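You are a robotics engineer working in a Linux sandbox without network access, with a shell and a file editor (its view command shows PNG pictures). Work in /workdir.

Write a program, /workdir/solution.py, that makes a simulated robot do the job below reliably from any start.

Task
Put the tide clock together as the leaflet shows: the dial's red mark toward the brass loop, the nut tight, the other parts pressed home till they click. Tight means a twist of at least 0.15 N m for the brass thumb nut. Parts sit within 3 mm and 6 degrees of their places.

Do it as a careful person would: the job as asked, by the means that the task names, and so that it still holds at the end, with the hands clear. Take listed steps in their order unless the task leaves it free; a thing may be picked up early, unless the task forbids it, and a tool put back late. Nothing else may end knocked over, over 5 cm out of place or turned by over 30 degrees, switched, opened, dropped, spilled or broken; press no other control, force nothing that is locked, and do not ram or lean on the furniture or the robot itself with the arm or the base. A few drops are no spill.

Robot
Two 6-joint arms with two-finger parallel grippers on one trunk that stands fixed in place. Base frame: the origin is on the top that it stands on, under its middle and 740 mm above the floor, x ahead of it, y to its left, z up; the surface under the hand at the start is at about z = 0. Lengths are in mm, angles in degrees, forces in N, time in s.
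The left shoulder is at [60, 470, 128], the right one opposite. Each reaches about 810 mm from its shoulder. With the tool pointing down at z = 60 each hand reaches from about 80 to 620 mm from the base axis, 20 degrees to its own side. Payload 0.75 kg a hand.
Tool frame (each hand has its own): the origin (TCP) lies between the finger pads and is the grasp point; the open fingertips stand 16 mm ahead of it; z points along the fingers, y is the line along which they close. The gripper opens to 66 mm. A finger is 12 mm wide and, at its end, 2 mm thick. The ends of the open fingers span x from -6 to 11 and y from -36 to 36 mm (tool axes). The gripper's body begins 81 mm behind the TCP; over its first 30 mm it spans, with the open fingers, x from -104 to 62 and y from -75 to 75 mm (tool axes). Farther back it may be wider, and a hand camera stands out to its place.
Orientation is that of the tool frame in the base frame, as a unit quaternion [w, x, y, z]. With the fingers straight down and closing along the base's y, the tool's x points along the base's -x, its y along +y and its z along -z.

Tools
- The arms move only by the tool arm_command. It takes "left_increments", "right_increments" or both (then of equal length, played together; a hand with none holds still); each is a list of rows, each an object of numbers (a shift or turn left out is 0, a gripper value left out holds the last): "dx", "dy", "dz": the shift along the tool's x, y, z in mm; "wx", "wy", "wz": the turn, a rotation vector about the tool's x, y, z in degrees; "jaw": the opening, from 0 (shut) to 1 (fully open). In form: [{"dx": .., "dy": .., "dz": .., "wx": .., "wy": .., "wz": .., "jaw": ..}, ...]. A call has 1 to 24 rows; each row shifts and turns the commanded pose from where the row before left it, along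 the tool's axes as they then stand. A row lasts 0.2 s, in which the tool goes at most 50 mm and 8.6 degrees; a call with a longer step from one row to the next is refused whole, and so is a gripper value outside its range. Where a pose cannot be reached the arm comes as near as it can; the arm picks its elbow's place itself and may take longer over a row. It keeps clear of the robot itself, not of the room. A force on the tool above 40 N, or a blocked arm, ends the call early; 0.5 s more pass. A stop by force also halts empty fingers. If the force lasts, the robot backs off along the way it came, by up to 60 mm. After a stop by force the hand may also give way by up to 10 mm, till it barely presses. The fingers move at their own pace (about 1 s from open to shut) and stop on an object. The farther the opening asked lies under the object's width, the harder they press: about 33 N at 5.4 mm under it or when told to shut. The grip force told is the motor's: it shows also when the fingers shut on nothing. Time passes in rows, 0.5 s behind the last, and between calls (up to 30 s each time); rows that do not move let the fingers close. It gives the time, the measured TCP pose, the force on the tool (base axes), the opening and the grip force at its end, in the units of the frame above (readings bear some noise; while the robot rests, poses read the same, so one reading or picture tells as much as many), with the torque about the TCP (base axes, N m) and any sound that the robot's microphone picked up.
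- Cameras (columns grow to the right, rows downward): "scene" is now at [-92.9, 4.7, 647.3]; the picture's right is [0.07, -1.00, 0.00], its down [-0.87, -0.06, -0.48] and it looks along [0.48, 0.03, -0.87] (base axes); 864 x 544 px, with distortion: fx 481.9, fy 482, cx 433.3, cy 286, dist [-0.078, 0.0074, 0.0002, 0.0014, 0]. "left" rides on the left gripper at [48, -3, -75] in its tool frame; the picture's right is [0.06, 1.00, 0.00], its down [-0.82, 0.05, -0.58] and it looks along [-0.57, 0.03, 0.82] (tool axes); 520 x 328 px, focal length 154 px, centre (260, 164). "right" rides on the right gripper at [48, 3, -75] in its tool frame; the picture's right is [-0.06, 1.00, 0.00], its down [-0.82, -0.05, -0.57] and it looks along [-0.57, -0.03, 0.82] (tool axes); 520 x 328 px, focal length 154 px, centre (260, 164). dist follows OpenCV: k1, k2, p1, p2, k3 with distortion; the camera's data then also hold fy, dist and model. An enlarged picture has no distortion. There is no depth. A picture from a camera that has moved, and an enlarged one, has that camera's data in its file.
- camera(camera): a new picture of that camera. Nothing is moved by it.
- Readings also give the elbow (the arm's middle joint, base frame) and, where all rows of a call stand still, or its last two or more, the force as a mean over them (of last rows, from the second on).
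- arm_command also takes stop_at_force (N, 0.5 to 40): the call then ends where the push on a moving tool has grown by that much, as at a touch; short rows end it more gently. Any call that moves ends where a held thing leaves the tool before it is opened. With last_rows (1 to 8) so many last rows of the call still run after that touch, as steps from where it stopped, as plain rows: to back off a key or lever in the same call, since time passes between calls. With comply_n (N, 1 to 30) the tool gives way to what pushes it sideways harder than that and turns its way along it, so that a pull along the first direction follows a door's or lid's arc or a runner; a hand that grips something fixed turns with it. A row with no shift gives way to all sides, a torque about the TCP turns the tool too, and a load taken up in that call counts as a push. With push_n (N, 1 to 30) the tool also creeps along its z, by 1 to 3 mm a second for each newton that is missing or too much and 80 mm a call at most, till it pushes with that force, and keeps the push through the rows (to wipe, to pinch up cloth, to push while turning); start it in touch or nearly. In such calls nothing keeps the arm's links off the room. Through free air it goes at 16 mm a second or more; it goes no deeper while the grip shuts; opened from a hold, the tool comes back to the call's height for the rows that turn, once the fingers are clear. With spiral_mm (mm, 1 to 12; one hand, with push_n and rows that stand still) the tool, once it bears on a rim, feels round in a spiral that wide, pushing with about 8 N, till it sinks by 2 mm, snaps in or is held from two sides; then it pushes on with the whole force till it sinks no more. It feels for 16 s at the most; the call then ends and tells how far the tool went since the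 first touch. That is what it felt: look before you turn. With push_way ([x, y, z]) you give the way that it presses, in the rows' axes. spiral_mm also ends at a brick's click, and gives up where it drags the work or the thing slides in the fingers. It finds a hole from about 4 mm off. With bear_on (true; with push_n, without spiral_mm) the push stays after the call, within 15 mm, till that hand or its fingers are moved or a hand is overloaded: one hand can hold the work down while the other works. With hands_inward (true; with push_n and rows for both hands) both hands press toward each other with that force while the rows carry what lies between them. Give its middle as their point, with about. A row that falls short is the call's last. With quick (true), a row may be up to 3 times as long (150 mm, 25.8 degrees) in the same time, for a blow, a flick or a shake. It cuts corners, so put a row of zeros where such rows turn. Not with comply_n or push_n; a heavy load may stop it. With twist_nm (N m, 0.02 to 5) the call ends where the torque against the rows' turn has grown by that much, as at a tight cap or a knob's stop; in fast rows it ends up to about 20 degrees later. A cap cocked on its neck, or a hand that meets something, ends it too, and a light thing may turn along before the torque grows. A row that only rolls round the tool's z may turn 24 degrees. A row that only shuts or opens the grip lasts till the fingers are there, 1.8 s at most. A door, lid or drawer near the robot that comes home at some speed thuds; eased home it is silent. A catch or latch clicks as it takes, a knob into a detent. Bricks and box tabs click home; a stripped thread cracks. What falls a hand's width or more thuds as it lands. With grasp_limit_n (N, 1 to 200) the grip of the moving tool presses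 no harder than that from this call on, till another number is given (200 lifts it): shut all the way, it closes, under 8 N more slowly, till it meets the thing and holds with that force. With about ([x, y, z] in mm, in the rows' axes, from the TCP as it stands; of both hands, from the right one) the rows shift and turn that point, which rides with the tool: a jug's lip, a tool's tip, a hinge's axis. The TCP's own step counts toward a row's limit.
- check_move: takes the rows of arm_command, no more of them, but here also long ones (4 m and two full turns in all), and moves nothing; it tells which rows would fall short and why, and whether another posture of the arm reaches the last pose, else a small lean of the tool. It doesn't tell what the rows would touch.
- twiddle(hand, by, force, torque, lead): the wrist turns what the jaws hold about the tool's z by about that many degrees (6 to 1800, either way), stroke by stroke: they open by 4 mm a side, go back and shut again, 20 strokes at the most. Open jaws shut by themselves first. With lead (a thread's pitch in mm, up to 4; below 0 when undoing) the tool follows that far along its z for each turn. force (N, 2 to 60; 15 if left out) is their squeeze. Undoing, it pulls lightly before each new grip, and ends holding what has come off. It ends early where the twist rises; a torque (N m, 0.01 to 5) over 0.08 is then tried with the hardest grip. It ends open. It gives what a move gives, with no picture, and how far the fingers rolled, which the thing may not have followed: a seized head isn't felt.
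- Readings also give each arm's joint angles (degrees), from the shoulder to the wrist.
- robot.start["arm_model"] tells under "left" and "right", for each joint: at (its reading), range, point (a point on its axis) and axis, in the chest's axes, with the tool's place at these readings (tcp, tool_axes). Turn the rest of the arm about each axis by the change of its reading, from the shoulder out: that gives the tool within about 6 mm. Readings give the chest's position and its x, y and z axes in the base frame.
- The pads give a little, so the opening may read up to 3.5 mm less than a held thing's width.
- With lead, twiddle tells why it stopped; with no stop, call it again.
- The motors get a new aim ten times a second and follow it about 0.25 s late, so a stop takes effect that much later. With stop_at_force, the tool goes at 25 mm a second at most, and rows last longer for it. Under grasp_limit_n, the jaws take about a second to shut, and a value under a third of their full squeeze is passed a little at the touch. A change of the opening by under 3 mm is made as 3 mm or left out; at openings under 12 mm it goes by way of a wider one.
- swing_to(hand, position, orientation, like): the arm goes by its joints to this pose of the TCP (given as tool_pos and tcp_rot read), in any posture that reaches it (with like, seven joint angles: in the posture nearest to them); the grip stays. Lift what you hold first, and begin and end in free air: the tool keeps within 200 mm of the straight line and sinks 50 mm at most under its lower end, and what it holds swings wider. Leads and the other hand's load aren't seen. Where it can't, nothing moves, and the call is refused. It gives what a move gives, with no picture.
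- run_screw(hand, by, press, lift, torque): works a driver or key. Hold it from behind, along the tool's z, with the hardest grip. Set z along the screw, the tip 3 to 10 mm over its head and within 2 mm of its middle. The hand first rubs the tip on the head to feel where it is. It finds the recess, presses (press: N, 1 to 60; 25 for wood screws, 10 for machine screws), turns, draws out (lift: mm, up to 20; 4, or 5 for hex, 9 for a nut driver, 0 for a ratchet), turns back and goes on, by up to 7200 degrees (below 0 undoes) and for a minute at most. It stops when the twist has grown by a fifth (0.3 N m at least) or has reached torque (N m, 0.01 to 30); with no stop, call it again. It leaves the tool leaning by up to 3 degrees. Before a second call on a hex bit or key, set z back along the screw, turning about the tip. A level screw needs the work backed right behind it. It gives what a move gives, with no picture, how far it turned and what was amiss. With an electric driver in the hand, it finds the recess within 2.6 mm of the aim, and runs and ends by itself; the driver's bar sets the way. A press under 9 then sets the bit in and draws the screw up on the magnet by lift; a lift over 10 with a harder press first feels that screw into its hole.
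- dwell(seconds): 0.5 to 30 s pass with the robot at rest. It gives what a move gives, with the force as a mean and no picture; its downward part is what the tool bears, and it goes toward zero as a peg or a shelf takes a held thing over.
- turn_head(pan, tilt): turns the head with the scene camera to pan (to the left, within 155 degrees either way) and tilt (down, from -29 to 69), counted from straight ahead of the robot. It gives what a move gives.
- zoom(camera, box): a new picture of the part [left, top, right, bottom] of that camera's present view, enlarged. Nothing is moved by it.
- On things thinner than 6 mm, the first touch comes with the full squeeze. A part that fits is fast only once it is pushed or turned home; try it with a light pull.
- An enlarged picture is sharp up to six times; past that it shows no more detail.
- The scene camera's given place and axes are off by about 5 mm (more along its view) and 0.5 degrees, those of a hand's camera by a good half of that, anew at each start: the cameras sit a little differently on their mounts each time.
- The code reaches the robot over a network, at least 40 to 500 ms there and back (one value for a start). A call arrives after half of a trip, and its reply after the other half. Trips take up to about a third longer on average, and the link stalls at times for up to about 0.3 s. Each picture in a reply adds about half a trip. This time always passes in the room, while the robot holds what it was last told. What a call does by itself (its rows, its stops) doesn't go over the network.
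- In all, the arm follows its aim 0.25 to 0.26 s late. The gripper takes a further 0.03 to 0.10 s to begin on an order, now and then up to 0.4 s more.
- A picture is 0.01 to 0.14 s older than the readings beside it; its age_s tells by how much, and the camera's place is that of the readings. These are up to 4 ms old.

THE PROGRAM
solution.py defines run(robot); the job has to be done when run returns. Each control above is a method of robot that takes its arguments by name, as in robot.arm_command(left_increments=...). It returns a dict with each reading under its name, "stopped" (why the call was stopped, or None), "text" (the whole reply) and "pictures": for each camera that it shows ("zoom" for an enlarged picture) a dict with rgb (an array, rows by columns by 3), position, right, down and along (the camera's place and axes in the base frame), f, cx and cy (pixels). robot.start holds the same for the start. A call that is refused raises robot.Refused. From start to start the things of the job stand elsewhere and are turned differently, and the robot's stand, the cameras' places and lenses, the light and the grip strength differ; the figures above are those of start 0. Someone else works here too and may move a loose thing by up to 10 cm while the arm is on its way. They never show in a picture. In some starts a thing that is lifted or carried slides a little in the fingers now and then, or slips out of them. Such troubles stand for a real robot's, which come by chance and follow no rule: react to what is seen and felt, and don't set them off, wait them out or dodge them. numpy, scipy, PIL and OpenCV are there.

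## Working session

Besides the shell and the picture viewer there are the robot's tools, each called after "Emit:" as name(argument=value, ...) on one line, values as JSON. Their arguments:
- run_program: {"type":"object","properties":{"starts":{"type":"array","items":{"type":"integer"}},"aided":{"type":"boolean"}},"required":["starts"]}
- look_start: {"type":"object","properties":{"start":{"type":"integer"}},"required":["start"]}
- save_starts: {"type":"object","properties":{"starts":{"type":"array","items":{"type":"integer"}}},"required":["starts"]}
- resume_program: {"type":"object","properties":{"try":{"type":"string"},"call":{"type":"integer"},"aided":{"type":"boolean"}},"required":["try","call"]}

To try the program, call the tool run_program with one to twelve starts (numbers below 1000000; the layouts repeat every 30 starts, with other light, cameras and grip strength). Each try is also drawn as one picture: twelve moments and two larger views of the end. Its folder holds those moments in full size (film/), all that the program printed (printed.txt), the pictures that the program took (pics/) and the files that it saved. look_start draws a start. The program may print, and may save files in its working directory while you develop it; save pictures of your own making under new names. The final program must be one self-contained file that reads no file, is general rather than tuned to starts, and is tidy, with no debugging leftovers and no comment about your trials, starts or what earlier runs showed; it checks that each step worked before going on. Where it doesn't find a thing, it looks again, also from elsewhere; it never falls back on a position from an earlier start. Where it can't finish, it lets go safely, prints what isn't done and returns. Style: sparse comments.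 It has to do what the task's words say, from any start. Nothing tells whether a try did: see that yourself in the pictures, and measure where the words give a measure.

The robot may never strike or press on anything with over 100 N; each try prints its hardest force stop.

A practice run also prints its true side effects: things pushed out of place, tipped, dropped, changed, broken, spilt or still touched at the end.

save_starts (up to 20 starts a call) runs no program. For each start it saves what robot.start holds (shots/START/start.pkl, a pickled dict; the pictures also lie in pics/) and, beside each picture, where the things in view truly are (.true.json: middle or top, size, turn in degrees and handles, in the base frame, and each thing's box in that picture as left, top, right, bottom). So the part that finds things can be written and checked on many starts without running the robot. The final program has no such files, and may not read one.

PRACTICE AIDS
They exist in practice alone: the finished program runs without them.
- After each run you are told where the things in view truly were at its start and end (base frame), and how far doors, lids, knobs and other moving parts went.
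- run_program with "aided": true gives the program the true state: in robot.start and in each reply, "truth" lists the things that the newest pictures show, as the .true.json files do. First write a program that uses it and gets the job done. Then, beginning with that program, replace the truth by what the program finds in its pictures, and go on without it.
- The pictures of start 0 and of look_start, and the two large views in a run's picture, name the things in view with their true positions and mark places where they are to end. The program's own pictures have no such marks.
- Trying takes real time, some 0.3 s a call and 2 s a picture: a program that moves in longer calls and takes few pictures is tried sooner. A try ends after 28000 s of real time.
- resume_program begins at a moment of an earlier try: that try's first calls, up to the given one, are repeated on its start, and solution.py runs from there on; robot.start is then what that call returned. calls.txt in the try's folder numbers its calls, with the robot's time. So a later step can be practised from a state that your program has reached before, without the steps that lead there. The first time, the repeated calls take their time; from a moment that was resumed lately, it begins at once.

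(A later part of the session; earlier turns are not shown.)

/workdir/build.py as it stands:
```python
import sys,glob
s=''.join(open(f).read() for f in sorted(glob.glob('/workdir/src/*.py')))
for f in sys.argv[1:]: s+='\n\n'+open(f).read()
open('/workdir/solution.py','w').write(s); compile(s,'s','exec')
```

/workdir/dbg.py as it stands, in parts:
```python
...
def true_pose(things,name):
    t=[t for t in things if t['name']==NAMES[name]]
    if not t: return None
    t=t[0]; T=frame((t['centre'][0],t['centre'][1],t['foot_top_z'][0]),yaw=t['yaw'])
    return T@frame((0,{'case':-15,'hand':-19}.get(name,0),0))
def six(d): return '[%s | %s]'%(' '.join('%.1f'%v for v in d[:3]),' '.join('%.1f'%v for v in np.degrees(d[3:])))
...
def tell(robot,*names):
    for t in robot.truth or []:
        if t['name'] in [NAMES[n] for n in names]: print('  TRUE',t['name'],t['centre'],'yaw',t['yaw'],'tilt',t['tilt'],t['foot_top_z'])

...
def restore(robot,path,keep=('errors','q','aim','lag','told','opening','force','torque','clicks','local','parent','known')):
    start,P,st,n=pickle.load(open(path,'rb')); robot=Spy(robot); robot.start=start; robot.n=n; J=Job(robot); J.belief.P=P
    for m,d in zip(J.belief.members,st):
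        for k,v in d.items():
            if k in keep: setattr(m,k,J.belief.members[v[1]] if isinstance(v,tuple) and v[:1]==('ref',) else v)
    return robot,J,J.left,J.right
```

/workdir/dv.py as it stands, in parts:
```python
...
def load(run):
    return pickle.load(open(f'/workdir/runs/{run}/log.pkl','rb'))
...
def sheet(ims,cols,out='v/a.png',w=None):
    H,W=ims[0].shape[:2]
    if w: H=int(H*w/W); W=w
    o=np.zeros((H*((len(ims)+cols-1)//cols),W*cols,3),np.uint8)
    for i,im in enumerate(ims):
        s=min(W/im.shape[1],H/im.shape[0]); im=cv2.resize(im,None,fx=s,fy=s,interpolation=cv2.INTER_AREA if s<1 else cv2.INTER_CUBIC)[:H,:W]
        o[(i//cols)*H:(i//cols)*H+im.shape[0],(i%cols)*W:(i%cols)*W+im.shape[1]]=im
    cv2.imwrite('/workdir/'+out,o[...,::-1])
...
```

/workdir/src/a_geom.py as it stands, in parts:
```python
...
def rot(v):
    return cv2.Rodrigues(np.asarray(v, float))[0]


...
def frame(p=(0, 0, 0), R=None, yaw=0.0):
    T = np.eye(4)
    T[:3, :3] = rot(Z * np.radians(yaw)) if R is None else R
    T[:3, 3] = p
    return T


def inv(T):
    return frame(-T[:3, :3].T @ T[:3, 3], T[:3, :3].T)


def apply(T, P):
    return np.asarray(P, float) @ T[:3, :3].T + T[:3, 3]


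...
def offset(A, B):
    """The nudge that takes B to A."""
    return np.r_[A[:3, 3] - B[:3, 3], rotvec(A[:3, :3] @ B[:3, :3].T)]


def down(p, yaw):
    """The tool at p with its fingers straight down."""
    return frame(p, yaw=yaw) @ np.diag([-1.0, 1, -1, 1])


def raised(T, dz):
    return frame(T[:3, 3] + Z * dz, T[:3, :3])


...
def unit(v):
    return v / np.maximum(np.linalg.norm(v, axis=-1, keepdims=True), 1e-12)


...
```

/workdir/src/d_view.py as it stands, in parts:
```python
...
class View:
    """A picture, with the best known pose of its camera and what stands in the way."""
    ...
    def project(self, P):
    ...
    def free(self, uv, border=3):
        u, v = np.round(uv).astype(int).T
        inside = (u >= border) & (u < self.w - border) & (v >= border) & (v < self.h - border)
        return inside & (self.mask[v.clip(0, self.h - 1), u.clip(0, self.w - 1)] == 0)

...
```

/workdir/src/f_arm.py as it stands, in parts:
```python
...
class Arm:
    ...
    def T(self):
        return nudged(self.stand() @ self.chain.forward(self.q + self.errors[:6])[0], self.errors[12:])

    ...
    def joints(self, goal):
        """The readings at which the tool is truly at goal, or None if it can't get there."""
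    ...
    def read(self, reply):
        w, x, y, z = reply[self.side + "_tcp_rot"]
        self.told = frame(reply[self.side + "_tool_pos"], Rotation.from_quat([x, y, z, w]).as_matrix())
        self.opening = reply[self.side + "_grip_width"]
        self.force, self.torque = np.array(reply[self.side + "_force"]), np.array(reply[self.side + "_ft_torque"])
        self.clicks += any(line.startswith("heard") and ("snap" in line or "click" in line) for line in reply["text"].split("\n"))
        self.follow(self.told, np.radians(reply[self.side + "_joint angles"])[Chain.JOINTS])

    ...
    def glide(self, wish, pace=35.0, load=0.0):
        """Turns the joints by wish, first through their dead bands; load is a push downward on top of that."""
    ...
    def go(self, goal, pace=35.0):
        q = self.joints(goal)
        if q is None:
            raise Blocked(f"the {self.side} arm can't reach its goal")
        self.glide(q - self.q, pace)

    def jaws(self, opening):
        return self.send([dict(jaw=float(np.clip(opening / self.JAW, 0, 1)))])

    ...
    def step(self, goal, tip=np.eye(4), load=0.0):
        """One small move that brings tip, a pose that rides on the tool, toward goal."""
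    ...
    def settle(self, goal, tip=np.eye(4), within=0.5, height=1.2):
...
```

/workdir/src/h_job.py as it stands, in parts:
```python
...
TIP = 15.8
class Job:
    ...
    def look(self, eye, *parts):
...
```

View /workdir/runs/024_start0/film.png

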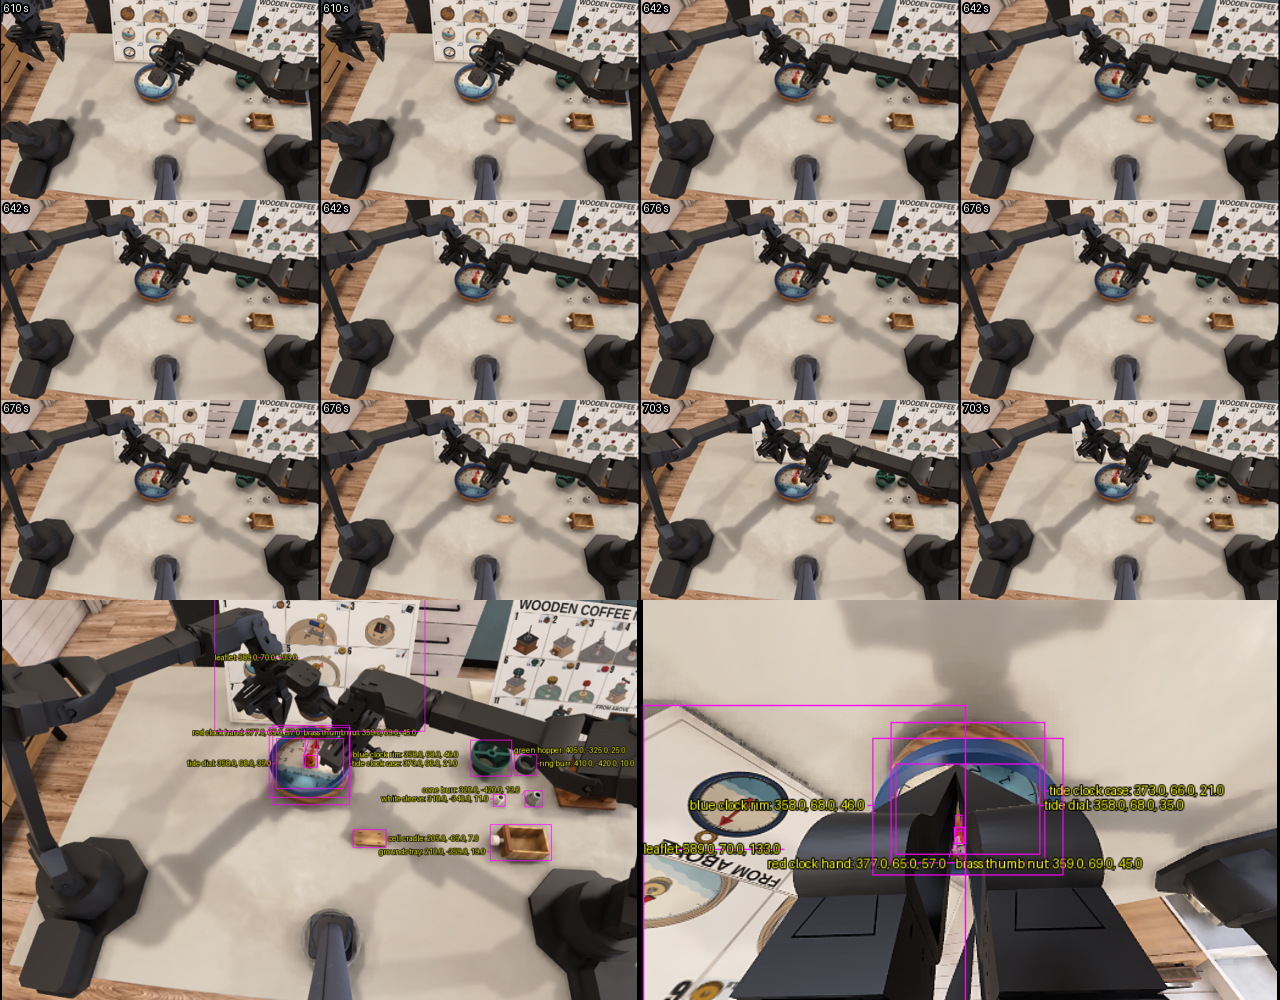

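```bash
cd /workdir && cat > e10.py <<'EOF'
def run(robot):
    robot,J,L,R=restore(robot,'/workdir/runs/022_start0/ck_rim_done.pkl')
    R.go(raised(R.T,30)); c=J.rim.T[:3,3]
    u=unit(unit((R.shoulder[:3,3]-c)*[1,1,0])-unit((L.shoulder[:3,3]-c)*[1,1,0]))
    G={}
    for A,d in ((R,u),(L,-u)):
        yaw=np.degrees(np.arctan2(-d[1],-d[0]))
        G[A]=g=frame(c+d*79.5+Z*18,yaw=yaw)@frame(R=rot(Y*np.radians(-28)))@down((0,0,0),0)@frame((-8,0,-TIP))
        print(np.degrees(A.joints(g)))
    for A in (R,L):
        A.go(raised(G[A],45)); J.look(A.eye,J.rim); A.jaws(0)
        A.go(raised(G[A],10),10); A.settle(raised(G[A],4))
    robot.camera(camera='scene')
    for h in (2,0,-1):
        for A in (R,L): A.step(raised(G[A],h)); print(A.side,six(offset(A.T,G[A])),A.force)
    c0=L.clicks+R.clicks
    for f in (4,7,10,13,16,20,24,28):
        for A in (R,L):
            A.step(raised(G[A],offset(A.T,G[A])[2]-.5),load=f); print(A.side,f,six(offset(A.T,G[A])),A.force); robot.camera(camera='left'); tell(robot,'rim')
        if L.clicks+R.clicks>c0: break
    robot.camera(camera='scene')
    for A in (R,L): A.glide(np.zeros(6))
    for A in (R,L): A.go(raised(A.T,30),10)
    robot.camera(camera='left'); tell(robot,'rim','case','hand','dial','nut')
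    J.look(L.eye,J.rim,J.case); print(six(offset(J.rim.local,J.rim.seat)))
EOF
python3 build.py dbg.py h9.py e10.py
```

```text
(no output)
```

Emit:
resume_program(try="022_start0", call=455, aided=true)

```text
start 0: the program ran to its end; ended at 668 s after 49 calls; force stops 0; side effects: none; picture: runs/025_start0/film.png
truly, at the start (base frame, mm): tide clock case middle [371.0, 64.0, 21.0], turned -87.0 degrees; tide dial middle [378.0, 294.0, 6.0], turned -119.0 degrees; clock cell middle [201.0, 32.0, 7.0], turned 15.0 degrees; clock movement middle [200.0, 293.0, 23.0], turned 37.0 degrees; brass thumb nut middle [216.0, 166.0, 4.0], turned -1.0 degrees; red clock hand middle [118.0, -179.0, 6.0], turned -65.0 degrees; blue clock rim middle [376.0, -156.0, 9.0], turned -80.0 degrees; cell cradle middle [205.0, -65.0, 7.0], turned -90.0 degrees; green hopper middle [405.0, -325.0, 25.0], turned -90.0 degrees; white sleeve middle [310.0, -340.0, 11.0], turned -90.0 degrees; leaflet middle [589.0, 70.0, 133.0], turned -90.0 degrees; grounds tray middle [210.0, -359.0, 19.0], turned -180.0 degrees; cone burr middle [320.0, -420.0, 13.0], turned -90.0 degrees; ring burr middle [410.0, -420.0, 10.0], turned -90.0 degrees
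truly, at the end (base frame, mm): tide clock case middle [372.0, 66.0, 21.0], turned -100.0 degrees; tide dial middle [357.0, 69.0, 35.0], turned -99.0 degrees; brass thumb nut middle [357.0, 69.0, 45.0], turned -35.0 degrees; red clock hand middle [376.0, 66.0, 57.0], turned -100.0 degrees; blue clock rim middle [357.0, 69.0, 45.0], turned -77.0 degrees; cell cradle middle [205.0, -65.0, 7.0], turned -90.0 degrees; leaflet middle [589.0, 70.0, 133.0], turned -90.0 degrees; green hopper middle [405.0, -325.0, 25.0], turned -90.0 degrees; white sleeve middle [310.0, -340.0, 11.0], turned -90.0 degrees; grounds tray middle [210.0, -359.0, 19.0], turned -180.0 degrees; ring burr middle [410.0, -420.0, 10.0], turned -90.0 degrees; cone burr middle [320.0, -420.0, 13.0], turned -90.0 degrees
[ 48.34  29.89  81.26  27.79  52.78 -54.59]
[ 39.5   11.03 111.74  28.86  42.23 -66.36]
  look 1 right rim sup 0.82 n 147 chi 3 [0.3 -0.3 0.5 | -0.3 -0.0 -0.1] 
  look 2 left rim sup 0.76 n 143 chi 3 [-0.1 0.7 0.5 | -0.0 0.1 0.0] 
right [0.5 -1.5 1.3 | -0.8 0.1 0.2] [-2.1 -3.4  0. ]
left [-0.2 0.9 1.1 | 0.6 0.6 0.0] [-1.3  1.3  0.9]
right [0.9 0.8 1.1 | -0.6 0.0 0.2] [-2.1 -3.4  0.4]
left [0.5 -0.8 1.2 | 0.4 0.2 0.1] [-0.6  1.7  0.8]
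right [-0.6 0.7 1.1 | -0.6 0.5 0.2] [-2.3 -1.4  1.1]
left [0.1 -0.7 0.9 | 0.5 0.4 -0.1] [-1.  -0.1  3.8]
right 4 [0.7 1.0 1.3 | -0.6 0.2 -0.0] [1.1 1.5 2.9]
  TRUE blue clock rim [358.0, 69.0, 46.0] yaw -77.0 tilt 0 [37.0, 55.0]
left 4 [-0.0 -0.7 0.7 | 0.5 0.6 -0.1] [ 0.1 -1.5  4.1]
  TRUE blue clock rim [358.0, 69.0, 46.0] yaw -77.0 tilt 0 [37.0, 55.0]
right 7 [0.8 0.8 1.1 | -0.6 0.1 0.3] [-0.3  1.4  5.1]
  TRUE blue clock rim [358.0, 69.0, 46.0] yaw -77.0 tilt 0 [37.0, 55.0]
left 7 [-0.2 -0.8 0.6 | 0.4 0.7 0.1] [-0.6 -0.1  6.2]
  TRUE blue clock rim [357.0, 69.0, 46.0] yaw -77.0 tilt 0 [37.0, 55.0]
right 10 [0.7 0.8 1.0 | -0.6 0.4 0.0] [-1.1  0.7  7.8]
  TRUE blue clock rim [357.0, 69.0, 46.0] yaw -77.0 tilt 0 [37.0, 55.0]
left 10 [-0.4 -0.9 0.4 | 0.6 0.7 0.0] [ 0.5 -1.8 10.2]
  TRUE blue clock rim [357.0, 69.0, 46.0] yaw -77.0 tilt 0 [37.0, 55.0]
right 13 [0.3 0.6 0.9 | -0.7 0.5 0.1] [0.4 2.1 9.7]
  TRUE blue clock rim [357.0, 69.0, 46.0] yaw -77.0 tilt 0 [37.0, 55.0]
left 13 [-0.5 -1.0 0.3 | 0.6 0.6 -0.0] [ 0.9 -2.6 10.9]
  TRUE blue clock rim [357.0, 69.0, 46.0] yaw -77.0 tilt 0 [37.0, 55.0]
  >> 494 arm_command heard: snap
right 16 [0.6 0.5 -0.4 | -1.0 0.3 0.1] [-0.8  1.9 13.3]
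  TRUE blue clock rim [357.0, 69.0, 45.0] yaw -77.0 tilt 0 [36.0, 54.0]
left 16 [-0.1 -0.8 -0.2 | 0.7 0.5 -0.1] [ 0.4 -3.4 13.7]
  TRUE blue clock rim [357.0, 69.0, 45.0] yaw -77.0 tilt 0 [36.0, 54.0]
  TRUE tide clock case [372.0, 66.0, 21.0] yaw -100.0 tilt 0 [0.0, 41.0]
  TRUE tide dial [357.0, 69.0, 35.0] yaw -99.0 tilt 0 [29.0, 41.0]
  TRUE brass thumb nut [357.0, 69.0, 45.0] yaw -35.0 tilt 0 [41.0, 49.0]
  TRUE red clock hand [376.0, 66.0, 57.0] yaw -100.0 tilt 0 [51.0, 63.0]
  TRUE blue clock rim [357.0, 69.0, 45.0] yaw -77.0 tilt 0 [36.0, 54.0]
  look 3 left rim sup 0.85 n 68 chi 6 [0.0 0.4 -0.7 | -0.0 0.0 0.0] 
  look 4 left case sup 0.66 n 35 chi 2 [0.1 -0.4 0.2 | -0.1 -0.0 -0.0] 
[-0.1 0.1 1.2 | -0.0 -0.0 99.6]
```

```bash
cd /workdir && cat runs/025_start0/printed.txt
```

```text
[ 48.34  29.89  81.26  27.79  52.78 -54.59]
[ 39.5   11.03 111.74  28.86  42.23 -66.36]
  look 1 right rim sup 0.82 n 147 chi 3 [0.3 -0.3 0.5 | -0.3 -0.0 -0.1] 
  look 2 left rim sup 0.76 n 143 chi 3 [-0.1 0.7 0.5 | -0.0 0.1 0.0] 
right [0.5 -1.5 1.3 | -0.8 0.1 0.2] [-2.1 -3.4  0. ]
left [-0.2 0.9 1.1 | 0.6 0.6 0.0] [-1.3  1.3  0.9]
right [0.9 0.8 1.1 | -0.6 0.0 0.2] [-2.1 -3.4  0.4]
left [0.5 -0.8 1.2 | 0.4 0.2 0.1] [-0.6  1.7  0.8]
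right [-0.6 0.7 1.1 | -0.6 0.5 0.2] [-2.3 -1.4  1.1]
left [0.1 -0.7 0.9 | 0.5 0.4 -0.1] [-1.  -0.1  3.8]
right 4 [0.7 1.0 1.3 | -0.6 0.2 -0.0] [1.1 1.5 2.9]
  TRUE blue clock rim [358.0, 69.0, 46.0] yaw -77.0 tilt 0 [37.0, 55.0]
left 4 [-0.0 -0.7 0.7 | 0.5 0.6 -0.1] [ 0.1 -1.5  4.1]
  TRUE blue clock rim [358.0, 69.0, 46.0] yaw -77.0 tilt 0 [37.0, 55.0]
right 7 [0.8 0.8 1.1 | -0.6 0.1 0.3] [-0.3  1.4  5.1]
  TRUE blue clock rim [358.0, 69.0, 46.0] yaw -77.0 tilt 0 [37.0, 55.0]
left 7 [-0.2 -0.8 0.6 | 0.4 0.7 0.1] [-0.6 -0.1  6.2]
  TRUE blue clock rim [357.0, 69.0, 46.0] yaw -77.0 tilt 0 [37.0, 55.0]
right 10 [0.7 0.8 1.0 | -0.6 0.4 0.0] [-1.1  0.7  7.8]
  TRUE blue clock rim [357.0, 69.0, 46.0] yaw -77.0 tilt 0 [37.0, 55.0]
left 10 [-0.4 -0.9 0.4 | 0.6 0.7 0.0] [ 0.5 -1.8 10.2]
  TRUE blue clock rim [357.0, 69.0, 46.0] yaw -77.0 tilt 0 [37.0, 55.0]
right 13 [0.3 0.6 0.9 | -0.7 0.5 0.1] [0.4 2.1 9.7]
  TRUE blue clock rim [357.0, 69.0, 46.0] yaw -77.0 tilt 0 [37.0, 55.0]
left 13 [-0.5 -1.0 0.3 | 0.6 0.6 -0.0] [ 0.9 -2.6 10.9]
  TRUE blue clock rim [357.0, 69.0, 46.0] yaw -77.0 tilt 0 [37.0, 55.0]
  >> 494 arm_command heard: snap
right 16 [0.6 0.5 -0.4 | -1.0 0.3 0.1] [-0.8  1.9 13.3]
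  TRUE blue clock rim [357.0, 69.0, 45.0] yaw -77.0 tilt 0 [36.0, 54.0]
left 16 [-0.1 -0.8 -0.2 | 0.7 0.5 -0.1] [ 0.4 -3.4 13.7]
  TRUE blue clock rim [357.0, 69.0, 45.0] yaw -77.0 tilt 0 [36.0, 54.0]
  TRUE tide clock case [372.0, 66.0, 21.0] yaw -100.0 tilt 0 [0.0, 41.0]
  TRUE tide dial [357.0, 69.0, 35.0] yaw -99.0 tilt 0 [29.0, 41.0]
  TRUE brass thumb nut [357.0, 69.0, 45.0] yaw -35.0 tilt 0 [41.0, 49.0]
  TRUE red clock hand [376.0, 66.0, 57.0] yaw -100.0 tilt 0 [51.0, 63.0]
  TRUE blue clock rim [357.0, 69.0, 45.0] yaw -77.0 tilt 0 [36.0, 54.0]
  look 3 left rim sup 0.85 n 68 chi 6 [0.0 0.4 -0.7 | -0.0 0.0 0.0] 
  look 4 left case sup 0.66 n 35 chi 2 [0.1 -0.4 0.2 | -0.1 -0.0 -0.0] 
[-0.1 0.1 1.2 | -0.0 -0.0 99.6]
```

```bash
cd /workdir
cat dev.py dv.py | head -80; grep -n "hand" runs/022_start0/printed.txt | grep TRUE; python3 - <<'EOF'
import json,numpy as np,pickle
from collections import defaultdict
D=defaultdict(list)
for s in range(20):
    t=json.load(open(f'/workdir/shots/{s}/pics/000_scene.true.json'))
    t=t if isinstance(t,list) else t.get('things',t)
    for o in t: D[o['name']].append(list(o['centre'])+[o['yaw']])
    st=pickle.load(open(f'/workdir/shots/{s}/start.pkl','rb'))
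    print(s,st['head pan, tilt'],np.round(st['pictures']['scene']['position']),round(st['pictures']['scene']['f']),[ (o['name'][-8:],o['centre'][:2]) for o in t if o['name'] in('tide clock case','clock cell','red clock hand','blue clock rim')])
for k,v in D.items():
    v=np.array(v); print(k,len(v),v.min(0),v.max(0))
EOF
```

```text
import os
from dv import *
for f in ['src/a_geom.py','src/b_shape.py','src/d_view.py','src/e_belief.py','src/f_arm.py','devshapes.py','devmore.py']: exec(open('/workdir/'+f).read())
import pickle, numpy as np, cv2
np.set_printoptions(precision=2,suppress=True,linewidth=170)
def load(run):
    return pickle.load(open(f'/workdir/runs/{run}/log.pkl','rb'))
def tags(D,tag): return [e for e in D['log'] if e['tag']==tag]
def sheet(ims,cols,out='v/a.png',w=None):
    H,W=ims[0].shape[:2]
    if w: H=int(H*w/W); W=w
    o=np.zeros((H*((len(ims)+cols-1)//cols),W*cols,3),np.uint8)
    for i,im in enumerate(ims):
        s=min(W/im.shape[1],H/im.shape[0]); im=cv2.resize(im,None,fx=s,fy=s,interpolation=cv2.INTER_AREA if s<1 else cv2.INTER_CUBIC)[:H,:W]
        o[(i//cols)*H:(i//cols)*H+im.shape[0],(i%cols)*W:(i%cols)*W+im.shape[1]]=im
    cv2.imwrite('/workdir/'+out,o[...,::-1])
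def proj(p,P):
    d=np.asarray(P,float)-p['position']; z=d@p['along']
    return np.stack([p['cx']+p['f']*(d@p['right'])/z, p['cy']+p['f']*(d@p['down'])/z],-1)
def rect(p,c,yaw,z,box,s,grid=10):
    # top view, local x to the right, local y up
    xs=np.arange(box[0],box[2],1/s); ys=np.arange(box[3],box[1],-1/s); X,Y=np.meshgrid(xs,ys); a=np.radians(yaw)
    P=np.stack([c[0]+X*np.cos(a)-Y*np.sin(a),c[1]+X*np.sin(a)+Y*np.cos(a),X*0+z],-1)
    uv=proj(p,P).astype(np.float32)-0.5
    im=cv2.remap(p['rgb'],uv[...,0],uv[...,1],cv2.INTER_CUBIC)
    if grid:
      for x in range(int(np.ceil(box[0]/grid))*grid,int(box[2]),grid):
        cv2.putText(im,str(x),(int((x-box[0])*s)-8,10),0,0.35,(0,0,255))
        for y in range(int(np.ceil(box[1]/grid))*grid,int(box[3]),grid):
            cv2.drawMarker(im,(int((x-box[0])*s),int((box[3]-y)*s)),(0,255,0),cv2.MARKER_CROSS,5)
            cv2.putText(im,str(y),(0,int((box[3]-y)*s)+4),0,0.35,(0,0,255))
    return im
14:  TRUE red clock hand [118.0, -180.0, 33.0] yaw -65.0 tilt 0 [27.0, 40.0]
24:  TRUE red clock hand [189.0, 25.0, 27.0] yaw -88.0 tilt 1 [21.0, 34.0]
44:  TRUE red clock hand [376.0, 65.0, 58.0] yaw -100.0 tilt 1 [51.0, 65.0]
51:  TRUE red clock hand [376.0, 65.0, 57.0] yaw -100.0 tilt 1 [50.0, 63.0]
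56:  TRUE red clock hand [376.0, 66.0, 57.0] yaw -100.0 tilt 0 [51.0, 63.0]
0 [4.1, 61.0] [-93.   5. 647.] 482 [('ock case', [371.0, 64.0]), ('ock cell', [201.0, 32.0]), ('ock hand', [118.0, -179.0]), ('lock rim', [376.0, -156.0])]
1 [5.8, 55.2] [-86.   7. 654.] 506 [('ock case', [397.0, 29.0]), ('ock cell', [212.0, 41.0]), ('ock hand', [161.0, -167.0]), ('lock rim', [397.0, -216.0])]
2 [-0.4, 54.6] [-85.  -0. 655.] 472 [('ock case', [382.0, 108.0]), ('ock cell', [180.0, 126.0]), ('ock hand', [171.0, -200.0]), ('lock rim', [396.0, -141.0])]
3 [16.7, 66.9] [-103.   17.  641.] 451 [('ock case', [348.0, 89.0]), ('ock cell', [119.0, 189.0]), ('ock hand', [148.0, -189.0]), ('lock rim', [341.0, -163.0])]
4 [27.6, 53.8] [-93.  35. 656.] 481 [('ock case', [343.0, 142.0]), ('ock cell', [276.0, 358.0]), ('ock hand', [118.0, 32.0]), ('lock rim', [343.0, -116.0])]
5 [-0.8, 63.8] [-96.  -1. 644.] 414 [('ock case', [334.0, 37.0]), ('ock cell', [197.0, -196.0]), ('ock hand', [121.0, -144.0]), ('lock rim', [353.0, -208.0])]
6 [7.4, 57.8] [-90.   9. 651.] 498 [('ock case', [402.0, 28.0]), ('ock cell', [194.0, -143.0]), ('ock hand', [236.0, -240.0]), ('lock rim', [402.0, -194.0])]
7 [4.0, 62.9] [-95.   5. 645.] 476 [('ock case', [361.0, 85.0]), ('ock cell', [158.0, 34.0]), ('ock hand', [66.0, -83.0]), ('lock rim', [374.0, -148.0])]
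8 [31.5, 56.2] [-98.  38. 653.] 414 [('ock case', [335.0, 166.0]), ('ock cell', [150.0, 229.0]), ('ock hand', [100.0, 153.0]), ('lock rim', [335.0, -96.0])]
9 [9.6, 57.4] [-90.  12. 652.] 476 [('ock case', [373.0, 153.0]), ('ock cell', [162.0, 47.0]), ('ock hand', [128.0, -46.0]), ('lock rim', [403.0, -111.0])]
10 [7.8, 55.5] [-87.  10. 654.] 462 [('ock case', [412.0, 14.0]), ('ock cell', [211.0, -35.0]), ('ock hand', [253.0, -208.0]), ('lock rim', [403.0, -197.0])]
11 [-4.0, 51.7] [-82.  -5. 659.] 490 [('ock case', [406.0, 24.0]), ('ock cell', [179.0, 33.0]), ('ock hand', [158.0, -192.0]), ('lock rim', [415.0, -202.0])]
12 [4.1, 53.7] [-85.   5. 656.] 451 [('ock case', [390.0, 23.0]), ('ock cell', [108.0, -168.0]), ('ock hand', [148.0, -24.0]), ('lock rim', [399.0, -199.0])]
13 [21.7, 62.4] [-99.  24. 646.] 461 [('ock case', [348.0, 100.0]), ('ock cell', [219.0, -199.0]), ('ock hand', [155.0, 195.0]), ('lock rim', [344.0, -154.0])]
14 [10.3, 60.2] [-93.  12. 648.] 507 [('ock case', [407.0, 18.0]), ('ock cell', [314.0, 162.0]), ('ock hand', [149.0, -219.0]), ('lock rim', [416.0, -184.0])]
15 [14.2, 62.2] [-96.  16. 646.] 441 [('ock case', [345.0, 91.0]), ('ock cell', [169.0, 19.0]), ('ock hand', [102.0, -54.0]), ('lock rim', [369.0, -135.0])]
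16 [6.0, 60.8] [-93.   7. 648.] 516 [('ock case', [400.0, 37.0]), ('ock cell', [116.0, -181.0]), ('ock hand', [183.0, 7.0]), ('lock rim', [384.0, -188.0])]
17 [5.8, 57.7] [-89.   7. 651.] 410 [('ock case', [406.0, 38.0]), ('ock cell', [183.0, -93.0]), ('ock hand', [180.0, -190.0]), ('lock rim', [403.0, -176.0])]
18 [12.6, 59.9] [-93.  15. 649.] 514 [('ock case', [368.0, 81.0]), ('ock cell', [197.0, -95.0]), ('ock hand', [137.0, 38.0]), ('lock rim', [394.0, -115.0])]
19 [18.9, 62.5] [-98.  21. 646.] 443 [('ock case', [413.0, 11.0]), ('ock cell', [220.0, -47.0]), ('ock hand', [106.0, -34.0]), ('lock rim', [416.0, -189.0])]
tide clock case 20 [ 334.   11.   21. -105.] [413. 166.  21. 179.]
tide dial 20 [ 261.  196.    6. -172.] [505. 505.   6. 176.]
clock cell 20 [ 108. -199.    7. -149.] [314. 358.   7. 174.]
clock movement 20 [  88.  -23.   23. -166.] [350. 402.  23. 138.]
brass thumb nut 20 [  35.   -3.    4. -162.] [444. 386.   4. 174.]
red clock hand 20 [  66. -240.    6. -112.] [253. 195.   6. 176.]
blue clock rim 20 [ 335. -216.    9. -172.] [416. -96.   9. 171.]
cell cradle 18 [ 205. -115.    7.  -90.] [255. -15.   7. -90.]
green hopper 19 [ 405. -375.   25.  -90.] [ 455. -275.   25.  -90.]
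white sleeve 20 [ 310. -390.   11.  -90.] [ 360. -290.   11.  -90.]
leaflet 22 [ 566. -540.  133.  -93.] [639. 112. 133. -86.]
grounds tray 19 [ 210. -409.   19. -180.] [ 260. -309.   19. -180.]
cone burr 16 [ 320. -470.   13.  -90.] [ 370. -370.   13.  -90.]
ring burr 15 [ 410. -470.   10.  -90.] [ 460. -370.   10.  -90.]
table mill box 4 [ 370. -590.   95.  -90.] [ 370. -490.   95.  -90.]
black crank 2 [ 330. -653.   11.  -90.] [ 330. -653.   11.  -90.]
```

```bash
cd /workdir && cat > off.py <<'EOF'
import glob,json,pickle
from dv import sheet
for f in sorted(glob.glob('/workdir/src/*.py')): exec(open(f).read())
exec(open('/workdir/dbg.py').read())
def shot(s):
    st=pickle.load(open(f'/workdir/shots/{s}/start.pkl','rb')); t=json.load(open(f'/workdir/shots/{s}/pics/000_scene.true.json'))
    return st,(t if isinstance(t,list) else t['things'])
EOF
cat > x.py <<'EOF'
from off import *
ims=[]
for s in range(20):
    st,t=shot(s); v=View(st['pictures']['scene'])
    xs,ys=np.meshgrid(np.arange(640,-60,-2.),np.arange(660,-500,-2.),indexing='ij')
    uv=v.project(np.stack([xs,ys,xs*0+5],-1)).astype(np.float32)
    im=cv2.remap(v.rgb,uv,None,cv2.INTER_LINEAR).astype(np.uint8); cv2.putText(im,str(s),(4,20),0,.7,(255,0,0),2); ims.append(im)
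sheet(ims[:9],3,'v/a.png'); sheet(ims[9:],3,'v/b.png')
EOF
python3 x.py
```

```text
(no output)
```

View /workdir/v/a.png

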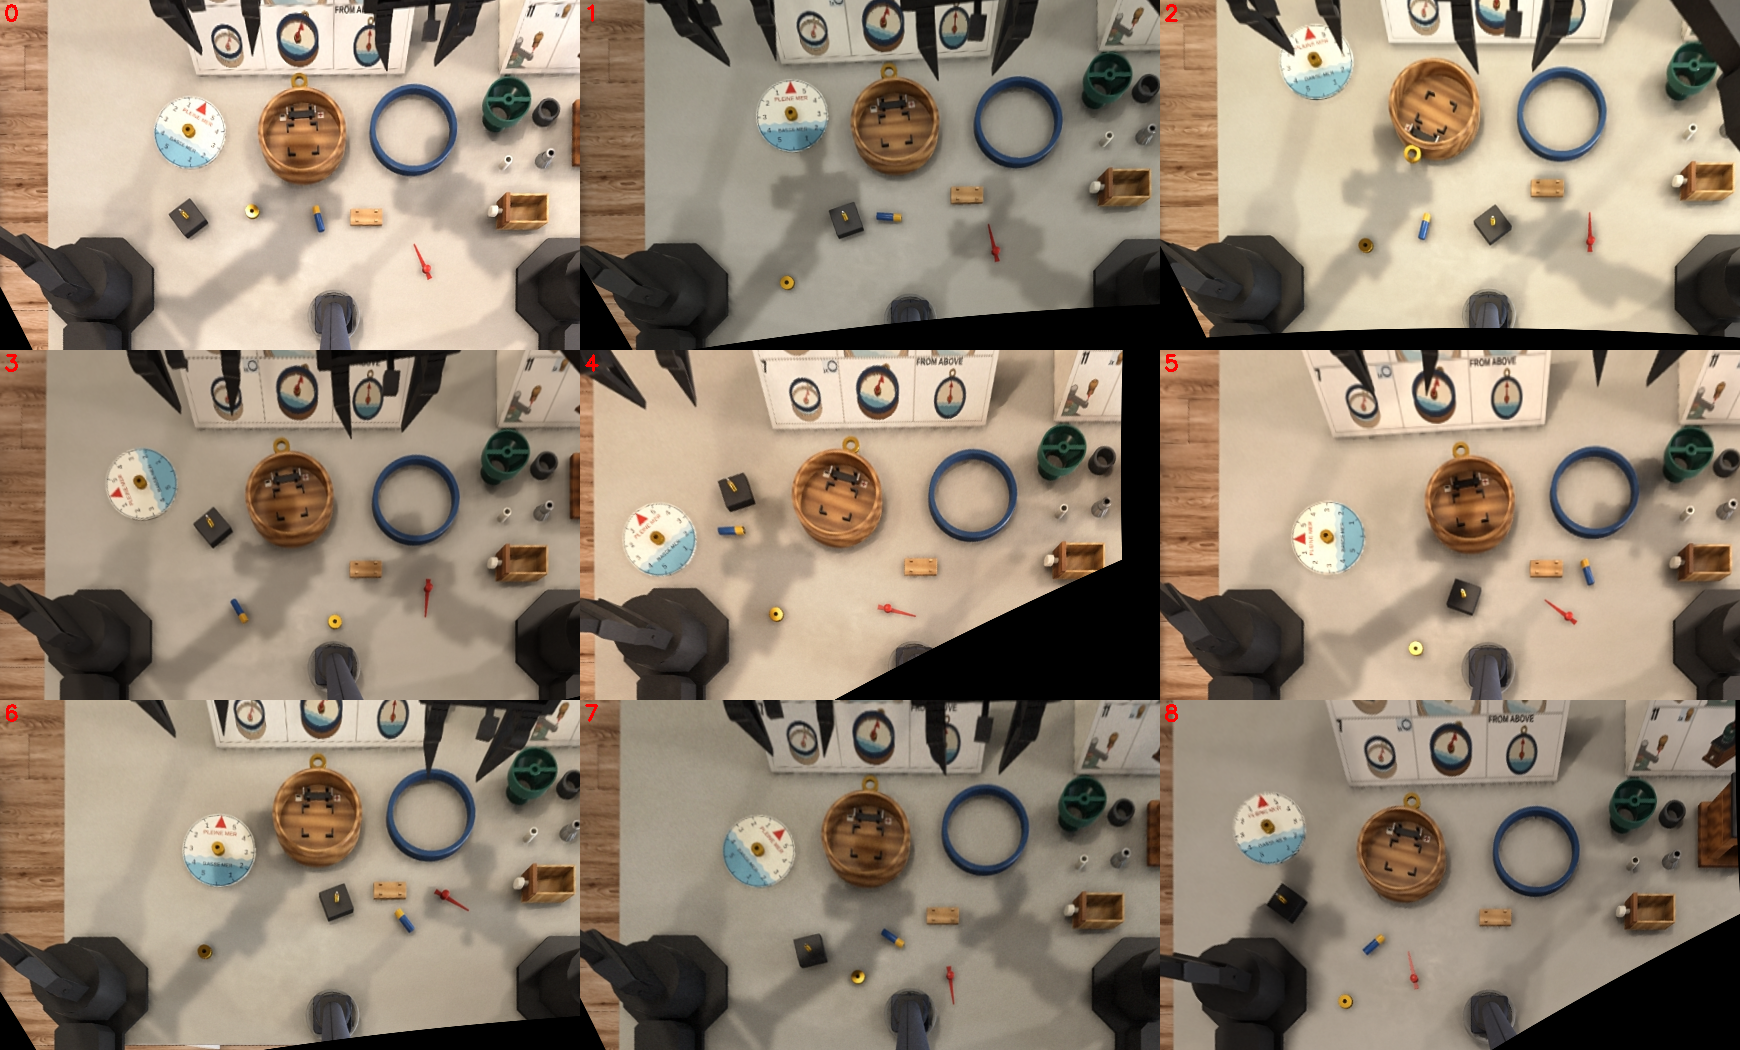

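View /workdir/v/b.png

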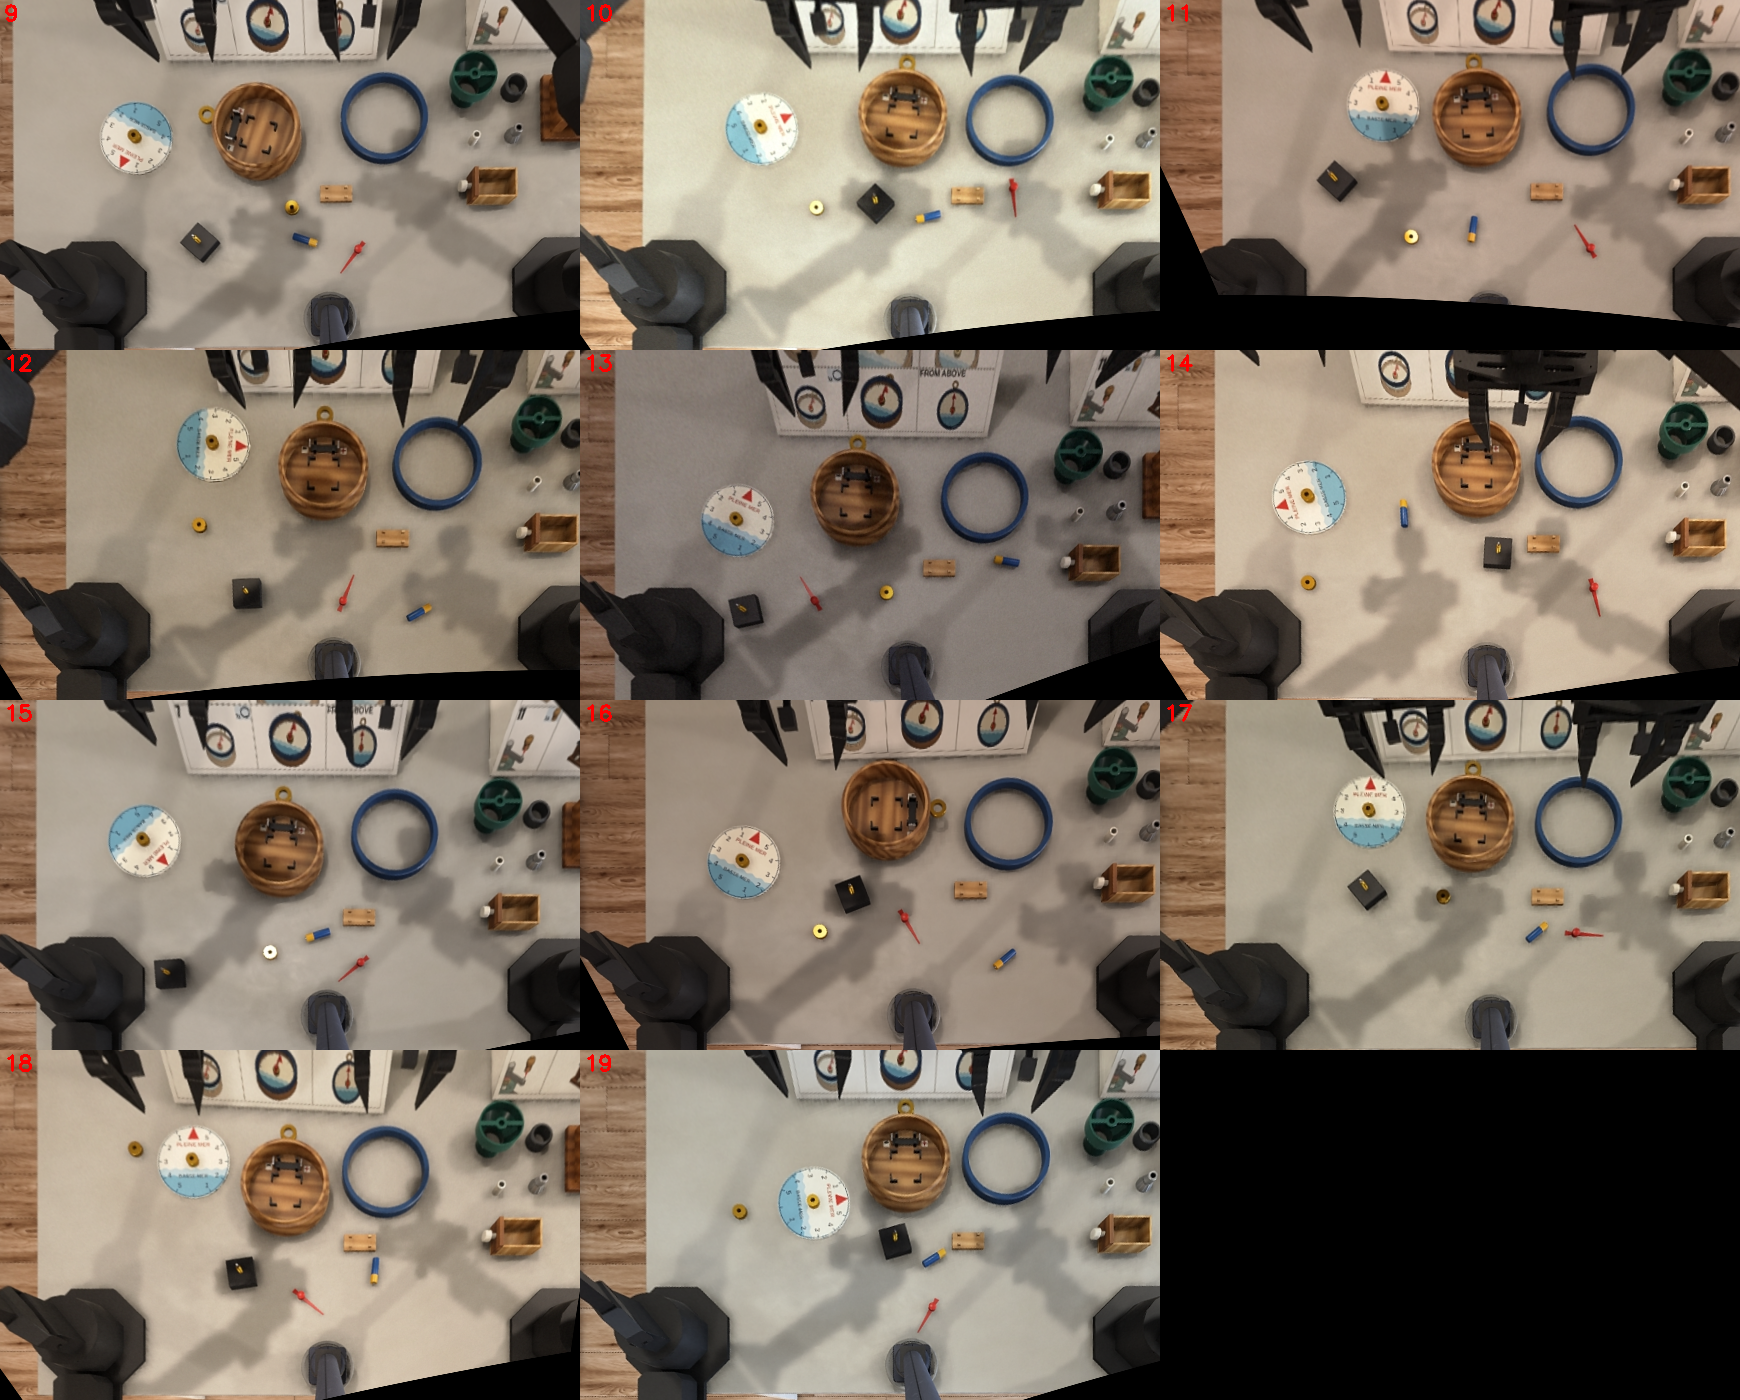

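```bash
cd /workdir && cat > src/d_wmap.py <<'EOF'


class Map:
    """A view laid flat on the table: its colours beside the table's, and the room between things."""
    CELL = 2.5
    CORNER = np.array([-40.0, -450.0])
    SIZE = (264, 432)

    def __init__(self, view, z=6.0):
        self.view = view
        xy = self.CORNER + self.CELL * np.stack(np.indices(self.SIZE), -1)
        self.points = np.concatenate([xy, np.full((*self.SIZE, 1), z)], -1)
        self.uv = view.project(self.points).clip(-5000, 5000).astype(np.float32)
        self.seen = view.free(self.uv.reshape(-1, 2)).reshape(self.SIZE) & (apply(inv(view.T), self.points)[..., 2] > 20)
        lg = np.log(cv2.remap(view.smooth, self.uv, None, cv2.INTER_LINEAR) + 8)
        middle = self.seen & (np.abs(xy - (240, 50)) < (200, 330)).all(-1)
        lg -= np.median(lg[middle if middle.any() else ...], axis=(0,) if middle.any() else (0, 1))
        r, g, b = np.moveaxis(lg, -1, 0)
        light, tint = lg.mean(-1), lg.std(-1)
        slope = np.hypot(cv2.Sobel(light, cv2.CV_32F, 1, 0), cv2.Sobel(light, cv2.CV_32F, 0, 1)) / 8
        self.colours = {name: np.clip(v, 0, 1) * self.seen for name, v in dict(
            blue=(b - r - 0.2) / 0.2, warm=(r - b - 0.25) / 0.2, dark=(-light - 0.45) / 0.3,
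            red=np.minimum(r - g - 0.3, r + b - 2 * g - 0.1) / 0.2,
            odd=np.maximum.reduce([(tint - 0.07) / 0.05, (slope - 0.05) / 0.04, (-light - 0.7) / 0.2])).items()}

    def ring(self, colour, r_in, r_out):
        n = int(r_out / self.CELL) + 1
        r = self.CELL * np.hypot(*np.mgrid[-n:n + 1, -n:n + 1])
        kernel = ((r >= r_in) & (r <= r_out)).astype(np.float32)
        return cv2.filter2D(self.colours[colour], -1, kernel / kernel.sum(), borderType=cv2.BORDER_CONSTANT)

    def candidates(self, looks, count=5):
        """The places that best match rings of colour, each given as (colour, r_in, r_out, share)."""
        score = np.ones(self.SIZE, np.float32)
        for colour, r_in, r_out, share in looks:
            amount = np.minimum(self.ring(colour, r_in, r_out) / abs(share), 1)
            score *= amount if share > 0 else 1 - amount
        score, places = cv2.GaussianBlur(score, (0, 0), 1.2), []
        while len(places) < count and score.max() > 0.08:
            at = self.points[np.unravel_index(np.argmax(score), self.SIZE)]
            places.append((at, score.max()))
            score[np.linalg.norm(self.points - at, axis=-1) < max(25, 0.6 * looks[0][2])] = 0
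        return places
EOF
cat > x.py <<'EOF'
from off import *
LOOKS=dict(case=[('warm',0,80,1),('warm',105,125,-1)],
 rim=[('blue',76,86,1),('blue',30,62,-.6)],
 dial=[('blue',20,66,.3),('warm',0,10,.7),('blue',80,95,-.5)],
 movement=[('dark',8,25,1),('dark',46,56,-1),('warm',0,30,.03)],
 nut=[('odd',0,13,1),('odd',22,30,-1),('warm',0,15,.4),('blue',0,25,-.15),('red',0,15,-.5)],
 cell=[('blue',0,9,.8),('warm',8,26,.06),('blue',27,36,-.4)],
 hand=[('red',0,8,1),('red',10,40,.04),('red',14,22,-.8)])
ims=[]
for s in range(20):
    st,t=shot(s); v=View(st['pictures']['scene']); m=Map(v); out=[]
    for n,l in LOOKS.items():
        c=m.candidates(l); T=true_pose(t,n)
        d=[np.hypot(*(p-T[:3,3])[:2]) for p,_ in c]; k=int(np.argmin(d)) if d else -1
        out.append('%s #%d %2.0f %.2f/%.2f'%(n[:4],k,d[k] if d else 99,c[k][1] if d else 0,max([x[1] for i,x in enumerate(c) if i!=k]+[0])))
    print('%2d'%s,' | '.join(out))
    ims.append((np.stack([np.maximum(m.colours['red'],.5*m.colours['warm']),m.colours['odd']*.6,m.colours['blue']],-1)[::-1,::-1]*255).astype(np.uint8))
sheet(ims,4,'v/a.png')
EOF
time python3 x.py
```

```text
 0 case #0 21 0.90/0.59 | rim #0 10 0.94/0.28 | dial #0  9 0.95/0.42 | move #0  9 0.93/0.74 | nut #0 14 0.85/0.80 | cell #0 10 0.92/0.73 | hand #0  6 0.67/0.34
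 1 case #0 12 0.90/0.59 | rim #0  2 0.94/0.28 | dial #0 14 0.97/0.31 | move #0  4 0.83/0.63 | nut #0 10 0.94/0.70 | cell #0  8 0.96/0.76 | hand #0  3 0.69/0.34
 2 case #2 24 0.54/0.91 | rim #0 17 0.92/0.24 | dial #0 12 0.95/0.24 | move #0 12 0.90/0.73 | nut #0  8 0.95/0.84 | cell #0 10 0.93/0.85 | hand #0  8 0.69/0.30
 3 case #0 15 0.90/0.60 | rim #0  7 0.92/0.27 | dial #0 13 0.97/0.32 | move #0  7 0.92/0.74 | nut #0  6 0.95/0.69 | cell #0  5 0.93/0.80 | hand #0  5 0.70/0.39
 4 case #0 19 0.89/0.58 | rim #0 11 0.93/0.27 | dial #0  3 0.96/0.41 | move #0  2 0.93/0.81 | nut #0  4 0.94/0.78 | cell #0  5 0.96/0.76 | hand #0  5 0.67/0.30
 5 case #0 18 0.92/0.60 | rim #0  2 0.93/0.27 | dial #0  4 0.97/0.31 | move #0  8 0.96/0.63 | nut #4  8 0.58/0.75 | cell #0  2 0.94/0.75 | hand #0  5 0.69/0.33
 6 case #0 21 0.90/0.58 | rim #0 10 0.94/0.27 | dial #0  4 0.97/0.23 | move #0 12 0.94/0.65 | nut #0  5 0.92/0.76 | cell #0  8 0.96/0.71 | hand #0  6 0.71/0.35
 7 case #0 19 0.89/0.58 | rim #0  6 0.93/0.27 | dial #0  5 0.98/0.33 | move #0  4 0.92/0.72 | nut #0  2 0.87/0.70 | cell #0 11 0.95/0.73 | hand #0  5 0.67/0.33
 8 case #0 21 0.89/0.60 | rim #0  6 0.92/0.26 | dial #0  4 0.97/0.35 | move #0  6 0.82/0.75 | nut #0  3 0.97/0.78 | cell #0  6 0.96/0.76 | hand #0  4 0.45/0.20
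 9 case #0 18 0.89/0.59 | rim #0  4 0.94/0.27 | dial #0  4 0.99/0.32 | move #0  9 0.86/0.75 | nut #0  7 0.94/0.70 | cell #0  8 0.96/0.73 | hand #0  3 0.66/0.33
10 case #0 11 0.90/0.58 | rim #0  3 0.93/0.27 | dial #0  5 0.97/0.31 | move #0  2 0.99/0.73 | nut #0 192 0.74/0.61 | cell #0  6 0.96/0.73 | hand #0  5 0.72/0.33
11 case #0 15 0.90/0.57 | rim #0  5 0.92/0.27 | dial #0  5 0.96/0.24 | move #0  0 0.93/0.67 | nut #0  3 0.82/0.73 | cell #0  9 0.94/0.80 | hand #0  4 0.69/0.33
12 case #0 26 0.90/0.57 | rim #0 19 0.95/0.29 | dial #0 16 0.99/0.20 | move #0 13 0.96/0.65 | nut #0 12 0.96/0.63 | cell #0 10 0.94/0.80 | hand #0 11 0.64/0.30
13 case #0 18 0.90/0.59 | rim #0  7 0.93/0.27 | dial #0  9 0.98/0.37 | move #0  6 0.93/0.73 | nut #0  7 0.93/0.70 | cell #0  4 0.96/0.81 | hand #0  5 0.68/0.22
14 case #0 14 0.91/0.56 | rim #0  9 0.77/0.26 | dial #0  9 0.96/0.24 | move #0  9 0.95/0.63 | nut #0 11 0.96/0.71 | cell #0 11 0.92/0.50 | hand #0  9 0.72/0.37
15 case #0 19 0.89/0.59 | rim #0  8 0.93/0.27 | dial #0  8 1.00/0.34 | move #0  5 0.98/0.74 | nut #2 166 0.65/0.67 | cell #0  5 0.95/0.75 | hand #0  7 0.65/0.31
16 case #0 23 0.92/0.58 | rim #0 11 0.94/0.27 | dial #0  4 0.98/0.34 | move #0 12 0.96/0.73 | nut #0  8 0.95/0.62 | cell #0 15 0.93/0.76 | hand #0  9 0.72/0.32
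17 case #0  7 0.90/0.56 | rim #0  8 0.91/0.26 | dial #0 15 0.96/0.30 | move #0  5 0.92/0.76 | nut #0 10 0.92/0.77 | cell #0  8 0.94/0.78 | hand #0  6 0.69/0.32
18 case #0 18 0.89/0.59 | rim #0  6 0.92/0.24 | dial #0  7 0.95/0.31 | move #0  9 0.97/0.74 | nut #0  4 0.94/0.79 | cell #0  9 0.93/0.78 | hand #0  7 0.70/0.23
19 case #0 20 0.90/0.57 | rim #0  7 0.94/0.29 | dial #0  4 0.97/0.28 | move #0  2 0.96/0.67 | nut #0  5 0.96/0.71 | cell #0  3 0.94/0.67 | hand #0  5 0.66/0.31
real	0m4.418s
user	0m4.373s
sys	0m0.122s
```

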